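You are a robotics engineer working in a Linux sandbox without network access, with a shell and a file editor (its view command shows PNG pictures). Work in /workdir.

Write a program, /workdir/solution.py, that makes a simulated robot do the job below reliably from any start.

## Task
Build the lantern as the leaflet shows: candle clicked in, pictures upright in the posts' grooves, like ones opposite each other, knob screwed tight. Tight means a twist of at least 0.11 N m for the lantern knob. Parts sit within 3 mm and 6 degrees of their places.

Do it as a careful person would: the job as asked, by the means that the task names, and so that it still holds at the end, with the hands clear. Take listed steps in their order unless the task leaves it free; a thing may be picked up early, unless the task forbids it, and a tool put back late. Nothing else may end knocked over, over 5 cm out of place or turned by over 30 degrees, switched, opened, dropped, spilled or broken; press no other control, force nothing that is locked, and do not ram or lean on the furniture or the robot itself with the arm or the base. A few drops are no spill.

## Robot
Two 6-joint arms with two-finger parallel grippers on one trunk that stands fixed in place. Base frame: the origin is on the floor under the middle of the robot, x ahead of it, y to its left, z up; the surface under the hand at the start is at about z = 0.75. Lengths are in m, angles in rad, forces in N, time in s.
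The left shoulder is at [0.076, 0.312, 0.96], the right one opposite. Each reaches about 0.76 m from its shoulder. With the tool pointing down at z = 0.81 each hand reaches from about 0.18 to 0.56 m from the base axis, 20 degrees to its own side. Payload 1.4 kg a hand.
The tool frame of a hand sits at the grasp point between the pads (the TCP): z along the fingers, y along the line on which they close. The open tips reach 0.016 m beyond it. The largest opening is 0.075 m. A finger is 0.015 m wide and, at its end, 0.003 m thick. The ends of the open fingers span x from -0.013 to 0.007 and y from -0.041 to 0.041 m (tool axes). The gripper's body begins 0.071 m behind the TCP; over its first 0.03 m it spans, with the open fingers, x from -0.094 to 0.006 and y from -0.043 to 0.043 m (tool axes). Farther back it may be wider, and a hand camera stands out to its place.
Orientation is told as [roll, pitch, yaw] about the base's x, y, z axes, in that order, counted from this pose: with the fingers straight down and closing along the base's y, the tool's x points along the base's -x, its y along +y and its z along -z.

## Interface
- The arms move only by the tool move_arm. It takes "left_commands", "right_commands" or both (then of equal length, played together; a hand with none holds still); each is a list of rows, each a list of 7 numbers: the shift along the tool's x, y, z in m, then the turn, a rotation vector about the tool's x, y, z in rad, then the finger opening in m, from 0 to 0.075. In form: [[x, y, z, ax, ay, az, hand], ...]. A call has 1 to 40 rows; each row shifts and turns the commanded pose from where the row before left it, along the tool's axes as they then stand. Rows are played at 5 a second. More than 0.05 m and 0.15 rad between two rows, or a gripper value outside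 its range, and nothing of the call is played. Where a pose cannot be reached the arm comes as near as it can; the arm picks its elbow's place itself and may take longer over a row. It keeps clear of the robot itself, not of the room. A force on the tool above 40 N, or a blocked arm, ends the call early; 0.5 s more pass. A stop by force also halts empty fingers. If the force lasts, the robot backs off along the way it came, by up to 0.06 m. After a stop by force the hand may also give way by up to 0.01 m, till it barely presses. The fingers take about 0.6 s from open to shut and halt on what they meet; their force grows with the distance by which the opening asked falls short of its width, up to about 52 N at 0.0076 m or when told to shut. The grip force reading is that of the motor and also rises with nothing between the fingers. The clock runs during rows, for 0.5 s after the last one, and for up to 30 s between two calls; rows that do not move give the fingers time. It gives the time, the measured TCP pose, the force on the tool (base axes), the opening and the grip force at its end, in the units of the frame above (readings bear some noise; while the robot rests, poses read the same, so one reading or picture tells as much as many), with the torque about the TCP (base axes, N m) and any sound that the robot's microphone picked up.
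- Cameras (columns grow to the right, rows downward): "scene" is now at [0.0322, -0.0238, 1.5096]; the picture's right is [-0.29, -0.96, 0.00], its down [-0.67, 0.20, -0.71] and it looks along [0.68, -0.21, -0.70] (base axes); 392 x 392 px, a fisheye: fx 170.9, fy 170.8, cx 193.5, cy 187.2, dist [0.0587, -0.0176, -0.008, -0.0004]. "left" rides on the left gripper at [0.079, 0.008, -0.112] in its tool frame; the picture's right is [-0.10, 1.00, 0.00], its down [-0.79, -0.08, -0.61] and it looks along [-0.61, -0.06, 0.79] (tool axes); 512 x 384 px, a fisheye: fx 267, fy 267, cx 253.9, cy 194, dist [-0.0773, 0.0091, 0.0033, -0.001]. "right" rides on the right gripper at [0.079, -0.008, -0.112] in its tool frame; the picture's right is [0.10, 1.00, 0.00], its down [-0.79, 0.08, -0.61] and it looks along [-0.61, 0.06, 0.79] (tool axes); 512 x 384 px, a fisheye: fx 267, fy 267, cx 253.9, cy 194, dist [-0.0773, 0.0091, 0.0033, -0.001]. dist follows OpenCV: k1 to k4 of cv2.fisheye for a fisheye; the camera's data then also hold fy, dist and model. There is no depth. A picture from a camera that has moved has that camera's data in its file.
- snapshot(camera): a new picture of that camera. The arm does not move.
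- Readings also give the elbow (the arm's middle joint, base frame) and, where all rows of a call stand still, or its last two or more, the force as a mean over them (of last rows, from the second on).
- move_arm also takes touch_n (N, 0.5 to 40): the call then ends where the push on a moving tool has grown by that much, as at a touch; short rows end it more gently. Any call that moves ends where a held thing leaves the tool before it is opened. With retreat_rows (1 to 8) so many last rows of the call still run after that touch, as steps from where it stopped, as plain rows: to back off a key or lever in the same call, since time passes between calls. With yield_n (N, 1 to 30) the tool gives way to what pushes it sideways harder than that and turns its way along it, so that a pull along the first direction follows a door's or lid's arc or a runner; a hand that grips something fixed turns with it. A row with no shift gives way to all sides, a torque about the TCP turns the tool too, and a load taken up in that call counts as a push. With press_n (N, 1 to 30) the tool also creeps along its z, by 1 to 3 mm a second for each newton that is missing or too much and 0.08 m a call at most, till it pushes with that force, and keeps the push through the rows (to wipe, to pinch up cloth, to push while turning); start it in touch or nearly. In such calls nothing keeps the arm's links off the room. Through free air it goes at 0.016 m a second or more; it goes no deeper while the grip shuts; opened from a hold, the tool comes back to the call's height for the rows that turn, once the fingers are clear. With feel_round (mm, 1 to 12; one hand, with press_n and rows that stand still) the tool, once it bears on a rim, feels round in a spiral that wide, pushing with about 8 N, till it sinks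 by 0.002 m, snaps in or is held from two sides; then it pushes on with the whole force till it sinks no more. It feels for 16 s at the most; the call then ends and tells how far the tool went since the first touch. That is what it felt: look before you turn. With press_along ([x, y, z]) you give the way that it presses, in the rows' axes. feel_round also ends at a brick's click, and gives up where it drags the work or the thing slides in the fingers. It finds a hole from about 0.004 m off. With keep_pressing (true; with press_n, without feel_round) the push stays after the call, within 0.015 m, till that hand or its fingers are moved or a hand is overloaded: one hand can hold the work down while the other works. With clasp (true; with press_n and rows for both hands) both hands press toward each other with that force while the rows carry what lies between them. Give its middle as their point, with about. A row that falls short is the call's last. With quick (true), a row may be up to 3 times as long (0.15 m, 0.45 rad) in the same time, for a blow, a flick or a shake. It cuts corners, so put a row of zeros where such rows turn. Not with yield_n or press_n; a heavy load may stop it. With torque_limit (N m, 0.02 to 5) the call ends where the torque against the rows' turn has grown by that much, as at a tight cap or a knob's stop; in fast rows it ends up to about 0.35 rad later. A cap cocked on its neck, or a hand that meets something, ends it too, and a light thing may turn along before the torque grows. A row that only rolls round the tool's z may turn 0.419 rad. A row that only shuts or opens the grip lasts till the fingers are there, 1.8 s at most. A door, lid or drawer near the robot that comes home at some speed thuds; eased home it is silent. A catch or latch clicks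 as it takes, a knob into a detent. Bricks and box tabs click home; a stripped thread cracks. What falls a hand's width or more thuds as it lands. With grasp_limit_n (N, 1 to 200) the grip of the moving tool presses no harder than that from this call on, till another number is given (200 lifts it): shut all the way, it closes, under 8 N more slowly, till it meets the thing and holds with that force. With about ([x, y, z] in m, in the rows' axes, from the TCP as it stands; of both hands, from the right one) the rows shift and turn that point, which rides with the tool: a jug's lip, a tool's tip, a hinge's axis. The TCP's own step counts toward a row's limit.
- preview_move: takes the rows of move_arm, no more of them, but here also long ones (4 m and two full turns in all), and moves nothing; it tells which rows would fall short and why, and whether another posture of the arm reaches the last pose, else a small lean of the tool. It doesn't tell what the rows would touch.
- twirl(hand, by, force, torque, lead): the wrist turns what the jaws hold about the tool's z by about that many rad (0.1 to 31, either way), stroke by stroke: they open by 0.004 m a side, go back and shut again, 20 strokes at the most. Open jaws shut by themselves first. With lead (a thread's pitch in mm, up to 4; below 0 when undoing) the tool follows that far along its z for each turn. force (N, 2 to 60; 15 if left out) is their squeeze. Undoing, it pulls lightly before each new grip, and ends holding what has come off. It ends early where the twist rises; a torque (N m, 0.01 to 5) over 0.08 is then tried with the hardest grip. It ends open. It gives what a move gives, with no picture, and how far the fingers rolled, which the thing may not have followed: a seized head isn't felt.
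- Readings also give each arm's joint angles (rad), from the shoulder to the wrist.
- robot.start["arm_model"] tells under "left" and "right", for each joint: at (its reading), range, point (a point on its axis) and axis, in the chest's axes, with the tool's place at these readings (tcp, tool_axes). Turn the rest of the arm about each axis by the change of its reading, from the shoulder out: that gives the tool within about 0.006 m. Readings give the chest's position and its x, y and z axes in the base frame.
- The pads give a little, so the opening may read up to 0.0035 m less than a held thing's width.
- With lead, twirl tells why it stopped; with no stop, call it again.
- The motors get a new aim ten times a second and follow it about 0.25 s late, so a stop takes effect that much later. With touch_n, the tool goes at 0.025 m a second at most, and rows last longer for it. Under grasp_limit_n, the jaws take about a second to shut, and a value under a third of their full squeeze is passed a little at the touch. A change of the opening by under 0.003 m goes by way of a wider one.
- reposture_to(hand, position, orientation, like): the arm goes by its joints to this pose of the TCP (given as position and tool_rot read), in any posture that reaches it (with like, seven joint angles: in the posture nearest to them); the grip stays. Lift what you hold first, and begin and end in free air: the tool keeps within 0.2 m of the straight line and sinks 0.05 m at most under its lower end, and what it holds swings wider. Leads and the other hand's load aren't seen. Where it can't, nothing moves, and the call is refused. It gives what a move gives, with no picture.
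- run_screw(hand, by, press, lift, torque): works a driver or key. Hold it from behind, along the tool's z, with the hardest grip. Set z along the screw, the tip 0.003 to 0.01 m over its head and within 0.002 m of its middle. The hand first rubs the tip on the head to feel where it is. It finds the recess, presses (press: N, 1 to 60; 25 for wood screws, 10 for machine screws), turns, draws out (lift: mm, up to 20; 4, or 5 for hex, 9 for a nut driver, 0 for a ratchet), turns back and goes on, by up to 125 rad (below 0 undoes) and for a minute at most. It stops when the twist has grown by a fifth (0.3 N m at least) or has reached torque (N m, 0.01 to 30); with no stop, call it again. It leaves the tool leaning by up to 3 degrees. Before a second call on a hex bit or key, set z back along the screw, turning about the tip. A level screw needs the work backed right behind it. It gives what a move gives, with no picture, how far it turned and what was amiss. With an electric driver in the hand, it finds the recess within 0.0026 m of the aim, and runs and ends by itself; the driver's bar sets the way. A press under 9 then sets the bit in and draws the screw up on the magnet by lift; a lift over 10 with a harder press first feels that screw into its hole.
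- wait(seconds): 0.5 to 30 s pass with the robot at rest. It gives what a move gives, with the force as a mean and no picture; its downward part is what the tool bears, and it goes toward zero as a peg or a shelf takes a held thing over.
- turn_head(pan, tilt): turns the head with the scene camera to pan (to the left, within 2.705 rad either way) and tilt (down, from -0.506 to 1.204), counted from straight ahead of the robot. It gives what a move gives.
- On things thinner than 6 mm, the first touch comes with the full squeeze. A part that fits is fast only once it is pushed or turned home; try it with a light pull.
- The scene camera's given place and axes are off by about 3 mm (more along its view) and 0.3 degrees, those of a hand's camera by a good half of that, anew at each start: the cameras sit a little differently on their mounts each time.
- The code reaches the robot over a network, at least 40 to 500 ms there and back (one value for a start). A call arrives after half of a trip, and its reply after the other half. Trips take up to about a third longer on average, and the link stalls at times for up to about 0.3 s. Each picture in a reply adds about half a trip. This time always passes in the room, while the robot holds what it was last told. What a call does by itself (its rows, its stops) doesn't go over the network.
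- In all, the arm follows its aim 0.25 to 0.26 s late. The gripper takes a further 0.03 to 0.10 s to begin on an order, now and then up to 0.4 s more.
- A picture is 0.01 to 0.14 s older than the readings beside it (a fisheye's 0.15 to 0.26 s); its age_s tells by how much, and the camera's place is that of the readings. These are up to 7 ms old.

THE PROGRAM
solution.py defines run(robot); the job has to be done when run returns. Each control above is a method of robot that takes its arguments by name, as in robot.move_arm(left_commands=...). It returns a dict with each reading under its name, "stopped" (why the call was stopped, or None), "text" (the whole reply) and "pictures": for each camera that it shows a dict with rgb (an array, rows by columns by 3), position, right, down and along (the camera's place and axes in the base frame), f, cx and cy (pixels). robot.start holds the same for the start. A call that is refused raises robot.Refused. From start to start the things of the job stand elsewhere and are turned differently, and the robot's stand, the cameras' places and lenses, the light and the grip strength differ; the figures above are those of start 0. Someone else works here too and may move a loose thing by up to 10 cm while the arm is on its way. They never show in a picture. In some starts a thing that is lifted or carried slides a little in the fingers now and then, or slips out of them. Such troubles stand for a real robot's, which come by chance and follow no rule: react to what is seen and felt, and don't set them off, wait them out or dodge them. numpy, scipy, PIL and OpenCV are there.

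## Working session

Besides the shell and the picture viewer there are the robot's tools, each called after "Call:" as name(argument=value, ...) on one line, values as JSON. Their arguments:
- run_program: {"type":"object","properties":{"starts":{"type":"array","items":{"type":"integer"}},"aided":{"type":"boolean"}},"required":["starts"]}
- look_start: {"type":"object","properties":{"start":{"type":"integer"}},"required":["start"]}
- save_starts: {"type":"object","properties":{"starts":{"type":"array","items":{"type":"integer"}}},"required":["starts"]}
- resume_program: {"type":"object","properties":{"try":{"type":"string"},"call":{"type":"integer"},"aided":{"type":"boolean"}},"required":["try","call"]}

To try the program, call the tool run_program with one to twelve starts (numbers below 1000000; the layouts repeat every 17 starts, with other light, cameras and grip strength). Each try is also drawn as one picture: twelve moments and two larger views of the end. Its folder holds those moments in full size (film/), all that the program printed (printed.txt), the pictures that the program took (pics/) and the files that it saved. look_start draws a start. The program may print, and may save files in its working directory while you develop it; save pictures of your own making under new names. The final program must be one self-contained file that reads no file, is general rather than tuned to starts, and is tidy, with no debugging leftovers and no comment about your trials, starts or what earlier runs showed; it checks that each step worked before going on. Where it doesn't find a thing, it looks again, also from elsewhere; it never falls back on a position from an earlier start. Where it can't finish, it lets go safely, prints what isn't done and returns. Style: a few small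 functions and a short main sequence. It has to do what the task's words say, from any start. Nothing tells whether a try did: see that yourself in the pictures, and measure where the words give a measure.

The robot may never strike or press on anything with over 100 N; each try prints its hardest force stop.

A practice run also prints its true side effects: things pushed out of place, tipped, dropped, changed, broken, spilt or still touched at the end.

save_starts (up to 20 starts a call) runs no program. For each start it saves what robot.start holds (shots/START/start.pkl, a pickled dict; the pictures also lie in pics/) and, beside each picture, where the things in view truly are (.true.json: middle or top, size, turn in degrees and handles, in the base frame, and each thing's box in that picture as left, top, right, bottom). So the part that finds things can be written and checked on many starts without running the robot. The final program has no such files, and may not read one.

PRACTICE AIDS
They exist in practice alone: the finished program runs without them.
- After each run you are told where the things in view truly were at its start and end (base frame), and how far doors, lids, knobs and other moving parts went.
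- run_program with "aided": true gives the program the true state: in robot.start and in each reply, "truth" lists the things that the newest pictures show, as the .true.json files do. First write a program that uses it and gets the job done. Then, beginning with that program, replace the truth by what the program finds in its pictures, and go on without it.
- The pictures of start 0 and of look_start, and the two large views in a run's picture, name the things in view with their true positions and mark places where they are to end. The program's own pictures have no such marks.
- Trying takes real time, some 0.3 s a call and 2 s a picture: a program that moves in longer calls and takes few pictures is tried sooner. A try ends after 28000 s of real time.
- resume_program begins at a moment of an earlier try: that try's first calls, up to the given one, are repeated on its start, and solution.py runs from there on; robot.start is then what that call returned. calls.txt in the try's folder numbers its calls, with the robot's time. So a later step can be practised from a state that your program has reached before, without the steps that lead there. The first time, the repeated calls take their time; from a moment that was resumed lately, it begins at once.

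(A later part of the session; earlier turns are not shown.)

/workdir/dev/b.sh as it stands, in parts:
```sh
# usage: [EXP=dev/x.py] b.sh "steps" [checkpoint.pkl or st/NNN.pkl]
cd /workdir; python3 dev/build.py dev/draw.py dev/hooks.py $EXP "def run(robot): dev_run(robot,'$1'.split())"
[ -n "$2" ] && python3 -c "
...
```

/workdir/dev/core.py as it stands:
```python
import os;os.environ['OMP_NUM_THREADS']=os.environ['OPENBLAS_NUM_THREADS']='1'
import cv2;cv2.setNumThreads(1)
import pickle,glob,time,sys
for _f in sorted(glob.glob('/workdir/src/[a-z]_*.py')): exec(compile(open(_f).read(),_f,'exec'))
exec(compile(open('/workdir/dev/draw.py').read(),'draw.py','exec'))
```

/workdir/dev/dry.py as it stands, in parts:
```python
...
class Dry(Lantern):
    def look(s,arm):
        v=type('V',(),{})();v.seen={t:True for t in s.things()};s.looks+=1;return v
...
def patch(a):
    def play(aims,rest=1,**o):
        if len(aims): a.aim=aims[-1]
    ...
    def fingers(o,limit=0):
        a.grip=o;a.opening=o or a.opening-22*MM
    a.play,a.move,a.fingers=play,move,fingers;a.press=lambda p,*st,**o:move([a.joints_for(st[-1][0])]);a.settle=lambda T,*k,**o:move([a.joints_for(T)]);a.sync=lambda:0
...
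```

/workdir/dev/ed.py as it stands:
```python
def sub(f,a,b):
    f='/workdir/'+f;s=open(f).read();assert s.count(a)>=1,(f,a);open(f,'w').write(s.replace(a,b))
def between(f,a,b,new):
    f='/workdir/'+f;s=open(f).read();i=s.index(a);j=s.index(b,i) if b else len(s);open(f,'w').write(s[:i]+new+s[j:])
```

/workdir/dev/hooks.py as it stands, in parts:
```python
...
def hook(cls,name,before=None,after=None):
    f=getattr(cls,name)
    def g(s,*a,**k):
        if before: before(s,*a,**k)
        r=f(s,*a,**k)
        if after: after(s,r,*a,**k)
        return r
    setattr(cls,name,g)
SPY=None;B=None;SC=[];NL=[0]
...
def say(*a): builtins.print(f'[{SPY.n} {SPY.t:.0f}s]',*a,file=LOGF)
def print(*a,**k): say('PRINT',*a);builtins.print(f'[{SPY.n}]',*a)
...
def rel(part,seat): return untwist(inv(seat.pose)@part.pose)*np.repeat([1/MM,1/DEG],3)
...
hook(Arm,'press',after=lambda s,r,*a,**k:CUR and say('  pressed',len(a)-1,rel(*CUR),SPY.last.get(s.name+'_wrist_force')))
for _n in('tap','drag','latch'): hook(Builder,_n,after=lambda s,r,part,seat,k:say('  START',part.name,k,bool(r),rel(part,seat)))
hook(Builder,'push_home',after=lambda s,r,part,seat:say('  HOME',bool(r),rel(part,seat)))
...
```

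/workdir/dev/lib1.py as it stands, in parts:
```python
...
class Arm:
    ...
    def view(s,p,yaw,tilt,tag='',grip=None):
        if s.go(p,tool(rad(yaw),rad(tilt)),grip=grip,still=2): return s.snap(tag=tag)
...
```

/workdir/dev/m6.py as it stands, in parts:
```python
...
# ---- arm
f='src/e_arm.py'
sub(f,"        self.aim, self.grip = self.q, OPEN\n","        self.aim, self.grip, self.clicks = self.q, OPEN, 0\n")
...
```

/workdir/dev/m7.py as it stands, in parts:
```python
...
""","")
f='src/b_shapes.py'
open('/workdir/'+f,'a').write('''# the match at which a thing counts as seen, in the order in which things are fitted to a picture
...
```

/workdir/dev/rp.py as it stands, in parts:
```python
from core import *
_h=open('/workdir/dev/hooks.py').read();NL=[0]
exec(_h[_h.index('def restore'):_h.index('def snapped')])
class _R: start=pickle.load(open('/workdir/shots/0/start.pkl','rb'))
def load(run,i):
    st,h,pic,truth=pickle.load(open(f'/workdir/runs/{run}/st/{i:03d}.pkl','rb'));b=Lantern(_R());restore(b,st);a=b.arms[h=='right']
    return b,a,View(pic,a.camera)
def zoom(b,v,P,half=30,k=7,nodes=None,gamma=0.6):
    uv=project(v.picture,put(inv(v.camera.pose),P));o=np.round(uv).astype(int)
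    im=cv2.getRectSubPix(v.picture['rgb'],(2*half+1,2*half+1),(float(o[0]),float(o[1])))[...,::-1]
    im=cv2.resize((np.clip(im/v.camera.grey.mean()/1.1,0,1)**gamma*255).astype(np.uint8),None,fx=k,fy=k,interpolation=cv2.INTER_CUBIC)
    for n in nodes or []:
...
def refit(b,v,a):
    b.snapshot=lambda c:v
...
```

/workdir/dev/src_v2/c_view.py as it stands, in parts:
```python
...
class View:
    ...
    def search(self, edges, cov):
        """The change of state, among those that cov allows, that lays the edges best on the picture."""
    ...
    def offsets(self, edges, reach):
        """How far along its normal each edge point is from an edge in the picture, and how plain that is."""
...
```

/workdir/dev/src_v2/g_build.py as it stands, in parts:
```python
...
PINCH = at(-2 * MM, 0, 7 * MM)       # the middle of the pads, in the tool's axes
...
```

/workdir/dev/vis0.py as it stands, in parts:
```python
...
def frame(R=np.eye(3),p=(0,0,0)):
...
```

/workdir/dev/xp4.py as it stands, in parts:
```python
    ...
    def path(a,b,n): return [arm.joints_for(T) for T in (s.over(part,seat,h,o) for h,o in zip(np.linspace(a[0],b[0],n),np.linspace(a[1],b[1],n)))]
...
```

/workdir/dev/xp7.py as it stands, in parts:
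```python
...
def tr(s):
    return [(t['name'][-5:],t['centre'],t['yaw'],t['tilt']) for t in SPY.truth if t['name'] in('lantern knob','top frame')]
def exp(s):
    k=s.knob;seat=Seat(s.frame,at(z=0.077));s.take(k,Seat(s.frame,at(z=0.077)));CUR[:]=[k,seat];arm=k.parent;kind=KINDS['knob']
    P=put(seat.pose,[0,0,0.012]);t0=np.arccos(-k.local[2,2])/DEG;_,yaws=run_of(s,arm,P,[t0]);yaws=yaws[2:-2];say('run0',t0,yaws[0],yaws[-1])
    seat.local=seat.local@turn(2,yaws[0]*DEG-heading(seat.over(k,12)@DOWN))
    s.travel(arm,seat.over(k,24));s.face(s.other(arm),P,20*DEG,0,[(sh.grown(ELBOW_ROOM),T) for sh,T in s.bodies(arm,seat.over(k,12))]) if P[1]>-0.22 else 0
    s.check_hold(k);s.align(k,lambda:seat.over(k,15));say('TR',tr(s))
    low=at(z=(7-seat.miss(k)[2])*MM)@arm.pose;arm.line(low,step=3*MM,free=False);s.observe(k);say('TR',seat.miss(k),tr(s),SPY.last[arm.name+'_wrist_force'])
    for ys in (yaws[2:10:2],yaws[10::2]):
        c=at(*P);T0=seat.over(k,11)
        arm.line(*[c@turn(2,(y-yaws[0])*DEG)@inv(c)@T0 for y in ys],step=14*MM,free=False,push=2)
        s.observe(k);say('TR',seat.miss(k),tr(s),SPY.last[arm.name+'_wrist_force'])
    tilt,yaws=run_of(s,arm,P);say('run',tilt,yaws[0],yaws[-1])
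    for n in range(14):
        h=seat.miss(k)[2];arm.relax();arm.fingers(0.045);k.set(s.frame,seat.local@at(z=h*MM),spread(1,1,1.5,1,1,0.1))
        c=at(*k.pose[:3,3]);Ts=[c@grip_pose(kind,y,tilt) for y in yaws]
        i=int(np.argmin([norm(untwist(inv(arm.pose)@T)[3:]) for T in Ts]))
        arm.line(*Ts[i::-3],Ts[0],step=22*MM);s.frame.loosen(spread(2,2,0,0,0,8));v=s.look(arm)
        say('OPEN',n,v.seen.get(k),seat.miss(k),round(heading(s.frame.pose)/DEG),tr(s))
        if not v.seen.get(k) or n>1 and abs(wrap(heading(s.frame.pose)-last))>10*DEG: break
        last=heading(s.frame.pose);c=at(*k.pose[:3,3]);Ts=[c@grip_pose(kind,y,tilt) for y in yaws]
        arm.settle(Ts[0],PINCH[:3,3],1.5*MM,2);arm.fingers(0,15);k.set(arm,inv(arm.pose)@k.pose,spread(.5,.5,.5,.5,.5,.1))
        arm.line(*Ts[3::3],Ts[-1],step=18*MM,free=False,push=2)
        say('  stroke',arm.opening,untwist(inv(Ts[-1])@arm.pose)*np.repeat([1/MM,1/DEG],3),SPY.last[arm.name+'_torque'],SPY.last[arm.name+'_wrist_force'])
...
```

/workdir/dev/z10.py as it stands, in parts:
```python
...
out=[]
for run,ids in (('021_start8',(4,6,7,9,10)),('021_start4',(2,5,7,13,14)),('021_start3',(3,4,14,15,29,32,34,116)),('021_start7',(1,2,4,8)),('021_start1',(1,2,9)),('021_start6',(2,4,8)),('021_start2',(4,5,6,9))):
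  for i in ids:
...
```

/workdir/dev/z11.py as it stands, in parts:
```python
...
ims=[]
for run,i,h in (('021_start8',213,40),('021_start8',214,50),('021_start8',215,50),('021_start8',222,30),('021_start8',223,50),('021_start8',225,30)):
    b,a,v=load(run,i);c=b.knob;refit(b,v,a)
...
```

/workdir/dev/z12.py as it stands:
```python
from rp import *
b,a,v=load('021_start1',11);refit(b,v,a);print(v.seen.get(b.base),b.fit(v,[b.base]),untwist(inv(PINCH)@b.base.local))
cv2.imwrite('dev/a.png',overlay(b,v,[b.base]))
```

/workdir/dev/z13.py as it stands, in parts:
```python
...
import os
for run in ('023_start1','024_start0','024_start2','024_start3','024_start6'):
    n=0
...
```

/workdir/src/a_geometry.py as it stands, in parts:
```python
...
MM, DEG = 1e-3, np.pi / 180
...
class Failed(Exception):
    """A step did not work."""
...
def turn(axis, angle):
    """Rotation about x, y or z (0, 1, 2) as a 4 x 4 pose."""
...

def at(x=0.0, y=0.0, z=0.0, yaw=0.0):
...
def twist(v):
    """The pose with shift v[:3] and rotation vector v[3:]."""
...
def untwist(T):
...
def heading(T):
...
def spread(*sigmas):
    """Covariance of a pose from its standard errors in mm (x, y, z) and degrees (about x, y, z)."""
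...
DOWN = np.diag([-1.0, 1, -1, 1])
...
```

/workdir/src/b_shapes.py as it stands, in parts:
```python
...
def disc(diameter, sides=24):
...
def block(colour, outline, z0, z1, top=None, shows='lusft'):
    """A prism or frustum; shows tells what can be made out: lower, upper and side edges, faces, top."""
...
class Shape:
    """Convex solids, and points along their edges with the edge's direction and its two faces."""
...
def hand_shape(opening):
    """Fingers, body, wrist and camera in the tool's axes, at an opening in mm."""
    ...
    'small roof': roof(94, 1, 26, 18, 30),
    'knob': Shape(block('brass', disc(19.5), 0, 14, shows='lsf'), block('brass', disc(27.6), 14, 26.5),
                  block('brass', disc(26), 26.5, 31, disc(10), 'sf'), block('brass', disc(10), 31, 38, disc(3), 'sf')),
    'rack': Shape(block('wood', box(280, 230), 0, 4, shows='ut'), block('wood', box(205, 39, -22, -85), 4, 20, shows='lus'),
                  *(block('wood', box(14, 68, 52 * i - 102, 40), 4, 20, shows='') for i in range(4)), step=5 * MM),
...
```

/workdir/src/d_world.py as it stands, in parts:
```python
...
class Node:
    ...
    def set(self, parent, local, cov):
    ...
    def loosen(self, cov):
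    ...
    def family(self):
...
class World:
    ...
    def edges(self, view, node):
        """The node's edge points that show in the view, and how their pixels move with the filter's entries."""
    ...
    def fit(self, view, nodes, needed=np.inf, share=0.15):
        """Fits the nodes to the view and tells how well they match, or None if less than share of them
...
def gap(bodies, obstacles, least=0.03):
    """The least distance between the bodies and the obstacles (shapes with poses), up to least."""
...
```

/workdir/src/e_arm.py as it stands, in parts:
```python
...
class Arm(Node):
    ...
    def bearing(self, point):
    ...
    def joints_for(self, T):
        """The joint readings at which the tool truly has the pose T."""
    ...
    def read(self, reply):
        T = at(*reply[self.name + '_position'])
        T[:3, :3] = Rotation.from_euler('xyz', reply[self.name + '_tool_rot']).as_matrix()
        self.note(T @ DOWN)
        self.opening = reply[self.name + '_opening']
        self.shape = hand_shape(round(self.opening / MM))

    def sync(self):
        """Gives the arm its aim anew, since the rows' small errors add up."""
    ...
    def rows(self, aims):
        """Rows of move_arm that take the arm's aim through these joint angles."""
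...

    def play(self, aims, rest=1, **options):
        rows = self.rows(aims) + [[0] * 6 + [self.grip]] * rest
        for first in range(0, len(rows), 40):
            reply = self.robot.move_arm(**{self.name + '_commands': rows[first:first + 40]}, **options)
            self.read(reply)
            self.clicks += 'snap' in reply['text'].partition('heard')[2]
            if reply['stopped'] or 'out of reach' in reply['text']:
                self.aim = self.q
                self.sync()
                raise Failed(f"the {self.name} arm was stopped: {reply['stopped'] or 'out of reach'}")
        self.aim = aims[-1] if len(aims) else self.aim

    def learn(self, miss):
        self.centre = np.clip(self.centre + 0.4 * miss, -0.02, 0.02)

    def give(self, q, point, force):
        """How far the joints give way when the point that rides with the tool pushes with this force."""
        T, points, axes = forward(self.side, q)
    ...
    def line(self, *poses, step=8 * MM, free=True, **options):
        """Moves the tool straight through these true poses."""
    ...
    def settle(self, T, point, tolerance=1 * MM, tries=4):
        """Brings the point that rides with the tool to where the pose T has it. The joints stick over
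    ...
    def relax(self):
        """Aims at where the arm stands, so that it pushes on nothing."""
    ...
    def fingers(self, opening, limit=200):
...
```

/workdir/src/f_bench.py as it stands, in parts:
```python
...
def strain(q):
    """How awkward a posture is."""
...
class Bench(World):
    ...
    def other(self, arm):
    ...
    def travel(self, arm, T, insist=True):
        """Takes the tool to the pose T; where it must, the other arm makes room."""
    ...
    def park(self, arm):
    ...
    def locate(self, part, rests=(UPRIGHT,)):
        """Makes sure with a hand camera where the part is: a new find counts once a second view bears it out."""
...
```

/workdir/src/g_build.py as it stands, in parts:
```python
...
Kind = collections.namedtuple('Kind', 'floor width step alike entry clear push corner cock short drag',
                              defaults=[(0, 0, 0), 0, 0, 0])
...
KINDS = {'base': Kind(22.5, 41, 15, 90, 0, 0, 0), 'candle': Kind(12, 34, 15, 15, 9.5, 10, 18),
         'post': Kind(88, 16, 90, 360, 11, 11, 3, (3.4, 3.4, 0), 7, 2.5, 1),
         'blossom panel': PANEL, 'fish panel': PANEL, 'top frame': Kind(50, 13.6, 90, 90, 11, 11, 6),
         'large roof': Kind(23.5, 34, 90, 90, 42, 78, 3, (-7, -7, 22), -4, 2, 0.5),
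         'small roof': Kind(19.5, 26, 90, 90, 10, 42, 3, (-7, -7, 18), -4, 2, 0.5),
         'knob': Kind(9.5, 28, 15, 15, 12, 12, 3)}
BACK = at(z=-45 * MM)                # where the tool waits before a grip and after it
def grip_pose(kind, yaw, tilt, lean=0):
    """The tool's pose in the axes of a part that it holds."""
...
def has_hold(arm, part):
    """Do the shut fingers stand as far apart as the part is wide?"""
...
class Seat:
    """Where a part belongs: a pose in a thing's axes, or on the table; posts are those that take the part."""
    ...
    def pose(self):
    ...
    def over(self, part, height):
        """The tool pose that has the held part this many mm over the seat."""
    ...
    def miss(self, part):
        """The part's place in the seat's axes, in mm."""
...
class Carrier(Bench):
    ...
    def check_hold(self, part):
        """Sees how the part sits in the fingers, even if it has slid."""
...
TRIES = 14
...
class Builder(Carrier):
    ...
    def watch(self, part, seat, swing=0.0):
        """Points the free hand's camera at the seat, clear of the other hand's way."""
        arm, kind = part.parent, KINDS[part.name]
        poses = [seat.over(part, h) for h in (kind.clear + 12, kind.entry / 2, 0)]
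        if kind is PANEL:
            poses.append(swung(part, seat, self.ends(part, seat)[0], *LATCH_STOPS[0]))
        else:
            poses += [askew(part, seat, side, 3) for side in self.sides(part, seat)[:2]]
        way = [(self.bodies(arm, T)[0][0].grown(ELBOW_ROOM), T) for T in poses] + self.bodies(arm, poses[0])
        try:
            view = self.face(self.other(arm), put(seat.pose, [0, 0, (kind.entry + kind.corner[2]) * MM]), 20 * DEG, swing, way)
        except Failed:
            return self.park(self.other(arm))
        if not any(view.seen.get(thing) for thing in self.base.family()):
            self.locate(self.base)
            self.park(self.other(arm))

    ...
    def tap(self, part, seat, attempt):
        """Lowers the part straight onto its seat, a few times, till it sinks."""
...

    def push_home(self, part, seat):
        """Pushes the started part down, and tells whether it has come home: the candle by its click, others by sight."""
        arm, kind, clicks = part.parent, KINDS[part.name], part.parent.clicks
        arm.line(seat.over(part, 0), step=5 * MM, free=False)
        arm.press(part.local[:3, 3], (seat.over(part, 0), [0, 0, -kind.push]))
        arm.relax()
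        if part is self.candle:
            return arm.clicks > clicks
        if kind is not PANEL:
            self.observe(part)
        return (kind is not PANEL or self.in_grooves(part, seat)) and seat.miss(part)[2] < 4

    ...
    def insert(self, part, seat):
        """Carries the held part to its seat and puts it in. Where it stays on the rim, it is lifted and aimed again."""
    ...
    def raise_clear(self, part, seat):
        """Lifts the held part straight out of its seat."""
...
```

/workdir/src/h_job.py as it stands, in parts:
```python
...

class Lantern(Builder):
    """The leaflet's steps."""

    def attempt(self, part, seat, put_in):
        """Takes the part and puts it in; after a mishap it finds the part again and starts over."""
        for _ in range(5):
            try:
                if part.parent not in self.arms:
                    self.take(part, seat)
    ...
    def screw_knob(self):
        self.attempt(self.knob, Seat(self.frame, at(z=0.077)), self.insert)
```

```bash
cd /workdir; cat > dev/z14.py <<'EOF'
from rp import *
from scipy.optimize import least_squares
V=[]
for run,ids in (('023_start1',(9,10)),('024_start0',(8,9)),('024_start2',(9,10)),('024_start3',(9,10)),('024_start6',(8,9)),('025_start2',(27,30,33))):
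    for i in ids:
        b,a,v=load(run,i);k=b.knob;refit(b,v,a)
        if not v.seen.get(k): continue
        P=k.pose;k.set(None,at(*P[:3,3]),0);b.cov[:]=0;V.append((b,a,v,k,k.local))
def shape(p,sh='lusf'):
    d0,z1,d1,z2,d2,z3,d3,d4=p
    return Shape(block('brass',disc(d0),0,z1,shows='lsf'),block('brass',disc(d1),z1,z2,shows=sh),block('brass',disc(d2),z2,z3,disc(d3),'sf'),block('brass',disc(d3),z3,38,disc(d4),'sf'))
def test(p,sh='lusf',show=False):
    S=shape(p,sh);out=[];res=[]
    for b,a,v,k,L in V:
        k.shape=S;k.set(None,L,spread(2,2,2,0,0,0));b.fit(v,[k],0);e=b.edges(v,k);o,pl=v.offsets(e,3);res.append(np.c_[e['height']/MM,o,np.abs(e['normal'][:,0])])
        k.loosen(spread(1,1,1,4,4,0));sc=b.fit(v,[k],0);z=(inv(a.pose)@k.pose)[:3,2];z0=inv(a.pose)[:3,2];out.append([np.cross(z0,z)[1]/DEG,sc])
    out=np.array(out);res=np.concatenate(res);print(p,sh,'bias',out[:,0].mean().round(1),out[:,0].std().round(1),'score',out[:,1].mean().round(2),'med',np.median(np.abs(res[:,1])).round(2))
    if show:
        for lo,hi in((-1,.1),(.1,p[1]-.1),(p[1]-.1,p[1]+.1),(p[1]+.1,p[3]-.1),(p[3]-.1,p[3]+.1),(p[3]+.1,p[5]),(p[5],39)):
            m=(res[:,0]>lo)&(res[:,0]<hi)
            print('   z',round(lo),round(hi),[(int(q.sum()),float(np.median(res[q,1]).round(2))) for q in(m&(res[:,2]>.7),m&(res[:,2]<=.7)) if q.any()])
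print(len(V))
test([19.5,14,27.6,26.5,26,31,10,3],show=True)
test([19.5,14,27.6,26.5,26,31,10,3],'lsf')
test([19.5,14,27.6,25,26,31,10,3],show=True)
test([19.5,13,27.6,25,26,31,10,3])
test([19.5,15,27.6,26.5,26,31,10,3])
test([19.5,14,27.6,28,26,32,10,3])
test([19.5,12,27.6,24,27,30,10,3],show=True)
EOF
python3 dev/z14.py
```

```text
13
[19.5, 14, 27.6, 26.5, 26, 31, 10, 3] lusf bias 3.3 0.8 score 0.97 med 0.52
   z -1 0 [(56, 0.51), (88, 0.86)]
   z 0 14 [(41, 0.16)]
   z 14 14 [(55, -0.64), (88, -1.07)]
   z 14 26 [(156, -0.13)]
   z 26 27 [(123, -0.22), (176, -0.12)]
   z 27 31 [(2, -0.01)]
   z 31 39 [(78, 0.16)]
[19.5, 14, 27.6, 26.5, 26, 31, 10, 3] lsf bias 3.7 0.9 score 1.03 med 0.54
[19.5, 14, 27.6, 25, 26, 31, 10, 3] lusf bias 2.9 1.3 score 0.96 med 0.61
   z -1 0 [(56, 0.57), (88, 1.27)]
   z 0 14 [(41, 0.19)]
   z 14 14 [(55, -0.51), (88, -0.7)]
   z 14 25 [(130, -0.19)]
   z 25 25 [(123, -0.05), (170, 0.24)]
   z 25 31 [(16, 1.02)]
   z 31 39 [(78, -0.31)]
[19.5, 13, 27.6, 25, 26, 31, 10, 3] lusf bias 3.9 1.4 score 0.95 med 0.68
[19.5, 15, 27.6, 26.5, 26, 31, 10, 3] lusf bias 2.1 0.7 score 0.97 med 0.46
[19.5, 14, 27.6, 28, 26, 32, 10, 3] lusf bias 3.1 1.3 score 0.95 med 0.5
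[19.5, 12, 27.6, 24, 27, 30, 10, 3] lusf bias 3.2 2.1 score 0.9 med 0.68
   z -1 0 [(53, 1.07), (88, 2.39)]
   z 0 12 [(21, 0.37)]
   z 12 12 [(55, -0.34), (88, -0.74)]
   z 12 24 [(130, -0.01)]
   z 24 24 [(123, -0.0), (168, 0.09)]
   z 24 30 [(18, 0.62)]
   z 30 39 [(104, -1.04)]
```

```bash
cd /workdir; python3 - <<'EOF'
s=open('dev/z14.py').read();s=s[:s.index('test([19.5,14,27.6,26.5')]
open('dev/z14.py','w').write(s+'''
test([20,16,27.4,27.5,26,32,10,3],show=True)
test([20,17,27.4,28,26,32,10,3],show=True)
test([20,16,27.4,26.5,26,32,10,3])
test([20,18,27.4,29,26,33,9,3])
test([20,17,27.4,27,26,32,10,3])
''')
EOF
python3 dev/z14.py
```

```text
13
[20, 16, 27.4, 27.5, 26, 32, 10, 3] lusf bias 0.3 0.6 score 0.96 med 0.31
   z -1 0 [(59, -0.16), (88, -0.07)]
   z 0 16 [(70, -0.02)]
   z 16 16 [(55, 0.08), (88, 0.14)]
   z 16 27 [(130, -0.07)]
   z 27 28 [(123, -0.14), (180, -0.22)]
   z 28 32 [(2, -0.34)]
   z 32 39 [(60, 0.4), (18, 0.44)]
[20, 17, 27.4, 28, 26, 32, 10, 3] lusf bias -0.2 1.1 score 0.94 med 0.44
   z -1 0 [(59, -0.24), (88, -0.31)]
   z 0 17 [(86, 0.03)]
   z 17 17 [(55, 0.39), (88, 0.84)]
   z 17 28 [(130, -0.05)]
   z 28 28 [(122, -0.14), (182, -0.33)]
   z 28 32 []
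   z 32 39 [(60, 0.58), (18, 0.88)]
[20, 16, 27.4, 26.5, 26, 32, 10, 3] lusf bias -0.1 0.6 score 0.96 med 0.32
[20, 18, 27.4, 29, 26, 33, 9, 3] lusf bias -2.0 1.0 score 0.92 med 0.6
[20, 17, 27.4, 27, 26, 32, 10, 3] lusf bias -0.4 0.7 score 0.94 med 0.38
```

```bash
cd /workdir; python3 - <<'EOF'
import sys;sys.path.insert(0,'dev')
from ed import *
between('src/b_shapes.py',"    'knob': Shape(","    'rack': Shape(","""    'knob': Shape(block('brass', disc(20), 0, 16, shows='lsf'), block('brass', disc(27.4), 16, 27),
                  block('brass', disc(26), 27, 32, disc(10), 'sf'), block('brass', disc(10), 32, 38, disc(4), 'sf')),
""")
sub('src/g_build.py',"'knob': Kind(9.5, 28, 15, 15, 12, 12, 3)","'knob': Kind(10.5, 28, 15, 15, 13.5, 13, 2)")
EOF
cat > dev/z15.py <<'EOF'
from rp import *
import os,re
R={}
for run in ('021_start8','021_start4','021_start3','021_start1','021_start6'):
    L=open(f'runs/{run}/log.txt').read().split('\n')
    for j,l in enumerate(L):
        m=re.search(r'TAKE (candle|top frame|large roof|small roof)',l)
        if not m or run=='021_start3' and m[1]=='candle': continue
        for l2 in L[j+1:j+3]:
            q=re.search(r'look (\d+)',l2)
            if not q: continue
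            b,a,v=load(run,int(q[1]));k=next(n for n in b.nodes if n.name==m[1]);refit(b,v,a)
            if not v.seen.get(k): continue
            k.set(None,at(*k.pose[:3,3],heading(k.pose)),spread(2,2,2,0,0,1));b.cov[:]=0;k.loosen(spread(2,2,2,0,0,1));b.fit(v,[k],0);e=b.edges(v,k);o,_=v.offsets(e,3)
            k.loosen(spread(1,1,1,4,4,0));sc=b.fit(v,[k],0);t=np.cross(inv(a.pose)[:3,2],(inv(a.pose)@k.pose)[:3,2])/DEG
            R.setdefault(m[1],[]).append((t[1],np.c_[e['height']/MM,o]))
for n,r in R.items():
    res=np.concatenate([x[1] for x in r]);print(n,np.round([x[0] for x in r],1),[(int(z),float(np.median(res[np.abs(res[:,0]-z)<.01,1]).round(2))) for z in np.unique(res[:,0].round(2)) if (np.abs(res[:,0]-z)<.01).sum()>15*len(r)/2])
EOF
python3 dev/z15.py
```

```text
candle [-2.2 -1.2 -0.2 -0.3] [(0, -0.29), (33, 0.07)]
top frame [0.3 0.4] [(0, -0.01), (11, -0.0), (75, -0.59), (89, 0.22)]
large roof [0.3 0.5] [(0, -1.1), (2, 0.13), (22, -0.09), (36, -0.17)]
small roof [-0.4 -0.2] [(0, -0.57), (1, 0.22), (18, 0.25), (30, -0.84)]
```

```bash
cd /workdir; python3 - <<'EOF'
import sys;sys.path.insert(0,'dev')
from ed import *
e='src/e_arm.py'
sub(e,"""        self.opening = reply[self.name + '_opening']
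""","""        self.opening, self.torque = reply[self.name + '_opening'], reply[self.name + '_torque'][2]
""")
between(e,"    def play(self","    def learn",'''    def play(self, aims, rest=1, **options):
        """Takes the aim through these joint angles. A stop is a failure, unless it is the torque limit's."""
        rows, self.stalled = self.rows(aims) + [[0] * 6 + [self.grip]] * rest, False
        for first in range(0, len(rows), 40):
            reply = self.robot.move_arm(**{self.name + '_commands': rows[first:first + 40]}, **options)
            self.read(reply)
            self.clicks += 'snap' in reply['text'].partition('heard')[2]
            if reply['stopped'] or 'out of reach' in reply['text']:
                self.aim, self.stalled, torque = self.q, 'torque_limit' in options and bool(reply['stopped']), self.torque
                self.sync()
                if not self.stalled:
                    raise Failed(f"the {self.name} arm was stopped: {reply['stopped'] or 'out of reach'}")
                self.torque = torque
                return
        self.aim = aims[-1] if len(aims) else self.aim

''')
g='src/g_build.py'
sub(g,"""        if not any(view.seen.get(thing) for thing in self.base.family()):
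            self.locate(self.base)
            self.park(self.other(arm))""","""        if not any(view.seen.get(thing) for thing in seat.holder.family()):
            self.locate(self.base)
            self.park(self.other(arm))""")
open('src/g_build.py','a').write('''

# ---------------------------------------------------------------- the knob

TWIST = 0.16                         # N m at which a stroke ends: tight is 0.11
SQUEEZE = 9                          # N on the knob, so that the fingers slip before the thread is harmed


class Screwer(Builder):
    """Screws the knob on, in strokes about its axis."""

    def stroke(self, arm, holds):
        """The longest run of tool poses that turns the knob clockwise with one of these holds, the flatter the worse."""
        axis, obstacles, runs = at(*self.frame.pose[:2, 3]), self.obstacles(arm, [self.other(arm), self.knob]), []
        for T in holds:
            first = arm.bearing(axis[:3, 3]) + 90 * DEG - heading(T @ DOWN)
            poses = [axis @ turn(2, first - k * 10 * DEG) @ inv(axis) @ T for k in range(19)]
            for good, run in itertools.groupby(poses, lambda U: strain(arm.joints_for(U)) < 3 and gap([(hand_shape(45), U)], obstacles) > 4 * MM):
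                run = list(run)[:16]
                runs += [(len(run) - np.arccos(min(1, -T[2, 2])) / (5 * DEG), run)] if good and len(run) > 3 else []
        if not runs:
            raise Failed('the hand cannot turn the knob')
        return max(runs, key=lambda r: r[0])[1]

    def start_thread(self, knob, seat):
        """Sets the held knob on the stud and turns it, till the thread holds it against a light pull."""
        arm = knob.parent
        for attempt in range(TRIES):
            first = self.stroke(arm, [seat.over(knob, 8)])[0]
            seat.local = seat.local @ turn(2, heading(inv(seat.pose) @ first @ knob.local))
            self.watch(knob, seat, 0.5 * (attempt % 3 - 1) * (attempt > 0))
            self.travel(arm, seat.over(knob, 24))
            self.check_hold(knob)
            if any(self.tap(knob, seat, attempt + again) for again in range(3)):
                self.park(self.other(arm))
                arm.line(*self.stroke(arm, [seat.over(knob, 8)])[1:], step=14 * MM, free=False, push=2)
                arm.line(at(z=8 * MM) @ arm.pose, free=False)
                self.frame.loosen(spread(2, 2, 2, 1, 1, 3))
                self.check_hold(knob)
                if seat.miss(knob)[2] < 11:
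                    arm.line(at(z=-3 * MM) @ arm.pose, free=False)
                    return arm
            self.raise_clear(knob, seat)
        raise Failed('the knob does not take the thread')

    def let_go(self, arm, seat, height):
        """Opens the fingers round the knob, which stays on the stud at about this height (mm)."""
        arm.relax()
        arm.fingers(0.045)
        self.knob.set(self.frame, seat.local @ at(z=height * MM), spread(0.5, 0.5, 1, 0.5, 0.5, 0))
        self.frame.loosen(spread(1, 1, 1, 0.5, 0.5, 2))

    def regrip(self, arm):
        """Turns the open hand back, looks, grips the knob anew, and gives the poses of the next stroke."""
        def run():
            return self.stroke(arm, [at(*self.knob.pose[:3, 3]) @ grip_pose(KINDS['knob'], 0, tilt) for tilt in range(0, 46, 5)])

        poses = run()
        nearest = np.argmin([norm(untwist(inv(arm.pose) @ T)[3:]) for T in poses])
        arm.line(*poses[nearest::-3], poses[0], step=24 * MM)
        self.base.loosen(spread(2, 2, 0, 0, 0, 8))
        if not self.look(arm).seen.get(self.knob):
            raise Failed('the knob is not on the stud')
        poses = run()
        arm.settle(poses[0], PINCH[:3, 3], 2 * MM, 2)
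        arm.fingers(0, SQUEEZE)
        if not has_hold(arm, self.knob):
            raise Failed('the fingers missed the knob')
        return poses

    def screw(self, knob, seat):
        """Starts the knob and turns it till it lies on the roof and two strokes in a row end at the twist."""
        arm = self.start_thread(knob, seat)
        self.let_go(arm, seat, 7.5)
        stalls = 0
        for _ in range(50):
            poses, height = self.regrip(arm), seat.miss(knob)[2]
            near = height < 2.5 or stalls
            arm.line(*poses[1:], step=(9 if near else 20) * MM, free=False, push=4 if near else 2, torque_limit=TWIST)
            stalls = (stalls + 1) * arm.stalled
            self.let_go(arm, seat, max(0, height - len(poses) / 36))
            if stalls >= 2 and height < 3:
                return arm.line(arm.pose @ BACK)
        raise Failed('the knob does not come tight')
''')
sub('src/h_job.py',"class Lantern(Builder)","class Lantern(Screwer)")
sub('src/h_job.py',"Seat(self.frame, at(z=0.077)), self.insert)","Seat(self.frame, at(z=0.077)), self.screw)")
sub('dev/hooks.py',"NP=[0]","""def tr(): return [(*t['centre'],t['yaw'],t['tilt']) for n in('lantern knob','top frame') for t in SPY.truth if t['name']==n]
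hook(Screwer,'let_go',before=lambda s,arm,seat,h:say('stroke',arm.stalled,arm.torque,'h',round(h,1),'yaw',round(heading(s.frame.pose)/DEG),round(heading(arm.pose@DOWN)/DEG),tr() or ''))
hook(Screwer,'start_thread',after=lambda s,r,k,seat:say('THREAD',rel(k,seat),tr()))
NP=[0]""")
sub('dev/hooks.py',"say('  START',part.name,k,bool(r),rel(part,seat))","say('  START',part.name,k,bool(r),rel(part,seat),tr() if part is s.knob else '')")
sub('dev/dry.py',"def play(aims,rest=1,**o):","a.stalled=True\n    def play(aims,rest=1,**o):")
sub('dev/dry.py',"    def push_home(","""    def stroke(s,arm,holds):
        r=super().stroke(arm,holds);s.st=f'{len(r)*10-10}t{np.arccos(-r[0][2,2])/DEG:.0f}';return r
    def start_thread(s,k,seat):
        s.stroke(k.parent,[seat.over(k,8)]);print(' first',s.st,end='');m=seat.miss;seat.miss=lambda p:np.zeros(3);return super().start_thread(k,seat)
    def screw(s,k,seat): super().screw(k,seat);print(' then',s.st,end='')
    def push_home(""")
sub('dev/dry.py',"a.opening=o or a.opening-22*MM","a.opening=o or a.opening-(22 if a.opening!=0.045 else 17)*MM")
open('dev/xp7.py','w').write('''
def exp(s):
    k=s.knob;seat=Seat(s.frame,at(z=0.077));s.watch=lambda *a:0
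    s.attempt(k,seat,s.screw);arm=s.arms[1];say('DONE')
    for lim in (0.16,0.25,0.35,0.5,0.7,1.0):
        poses=s.regrip(arm);arm.fingers(0,200);arm.line(*poses[1:5],step=4*MM,free=False,push=8+20*lim,torque_limit=lim);say('LIM',lim,SPY.last['right_torque'],SPY.last['right_wrist_force']);s.let_go(arm,seat,0)
Lantern.exp=exp
''')
EOF
(python3 dev/dry.py 0 1 2 3 4 5 6 7 8 > /tmp/d1.txt 2>&1 &  python3 dev/dry.py 9 10 11 12 13 14 15 16 > /tmp/d2.txt 2>&1; wait); cat /tmp/d1.txt /tmp/d2.txt | sed 's/: .*small/ small/' | cut -c1-200
```

```text
0 small:r1.6 t35 -3>10/31 knob:r1.4 t30 -19>40 first 120t30/28 then 120t20 [26s 153]
1 small:r1.4 t30 0>90/34 knob:r1.7 t30 -86>60 first 150t30/31the right arm does not reach far enough
  FAILED give up [26s 147]
2 small:r1.4 t30 0>80/31 knob:r1.7 t20 -64>35 first 150t20/31 then 150t0 [27s 153]
3 small:r1.5 t30 1>80/31 knob:r1.3 t30 -31>50 first 150t30/28 then 150t0 [29s 153]
4 small:r1.9 t35 -11>10/31 knob:r1.9 t30 85>40 first 80t30/28 then 120t35 [26s 153]
5 small:r1.3 t25 0>70/31 knob:r1.5 t30 -14>40 first 150t30/31 then 150t0 [34s 153]
6 small:r1.5 t30 1>0/31 knob:r1.3 t30 -19>30 first 150t30/28 then 150t5 [32s 158]
7 small:r1.4 t30 0>0/31 knob:r3.1 t50 0>45 first 150t50/25 then 150t0 [32s 153]
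8 small:r1.6 t35 -2>10/31 knob:r1.4 t30 -13>40 first 140t30/28the right arm does not reach far enough
  FAILED give up [22s 147]
9 small:r1.6 t30 0>90/31 knob:r1.4 t30 23>45 first 140t30/31 then 150t20 [32s 158]
10 small:r1.6 t30 4>0/31 knob:l1.3 t30 45>-30 first 150t30/31the left arm does not reach far enough
  FAILED give up [36s 152]
11 small:r1.6 t30 27>90/31 knob:r1.4 t30 -13>60 first 140t30/28 then 140t20 [31s 153]
12 small:r1.3 t25 -12>80/31 knob:r1.4 t30 -16>50 first 150t30/31the right arm does not reach far enough
  FAILED give up [25s 147]
13 small:r1.3 t30 7>80/31 knob:r1.7 t30 77>50 first 150t30/28 then 150t0 [30s 153]
14 small:r1.4 t30 0>80/31 knob:r1.3 t30 -17>50 first 150t30/31the right arm does not reach far enough
  FAILED give up [27s 147]
15 small:r1.3 t25 9>70/31 knob:r1.9 t20 83>40 first 150t20/34 then 150t0 [29s 153]
16 small:r1.3 t30 3>80/31 knob:r1.3 t30 -25>50 first 150t30/31the right arm does not reach far enough
  FAILED give up [26s 147]
```

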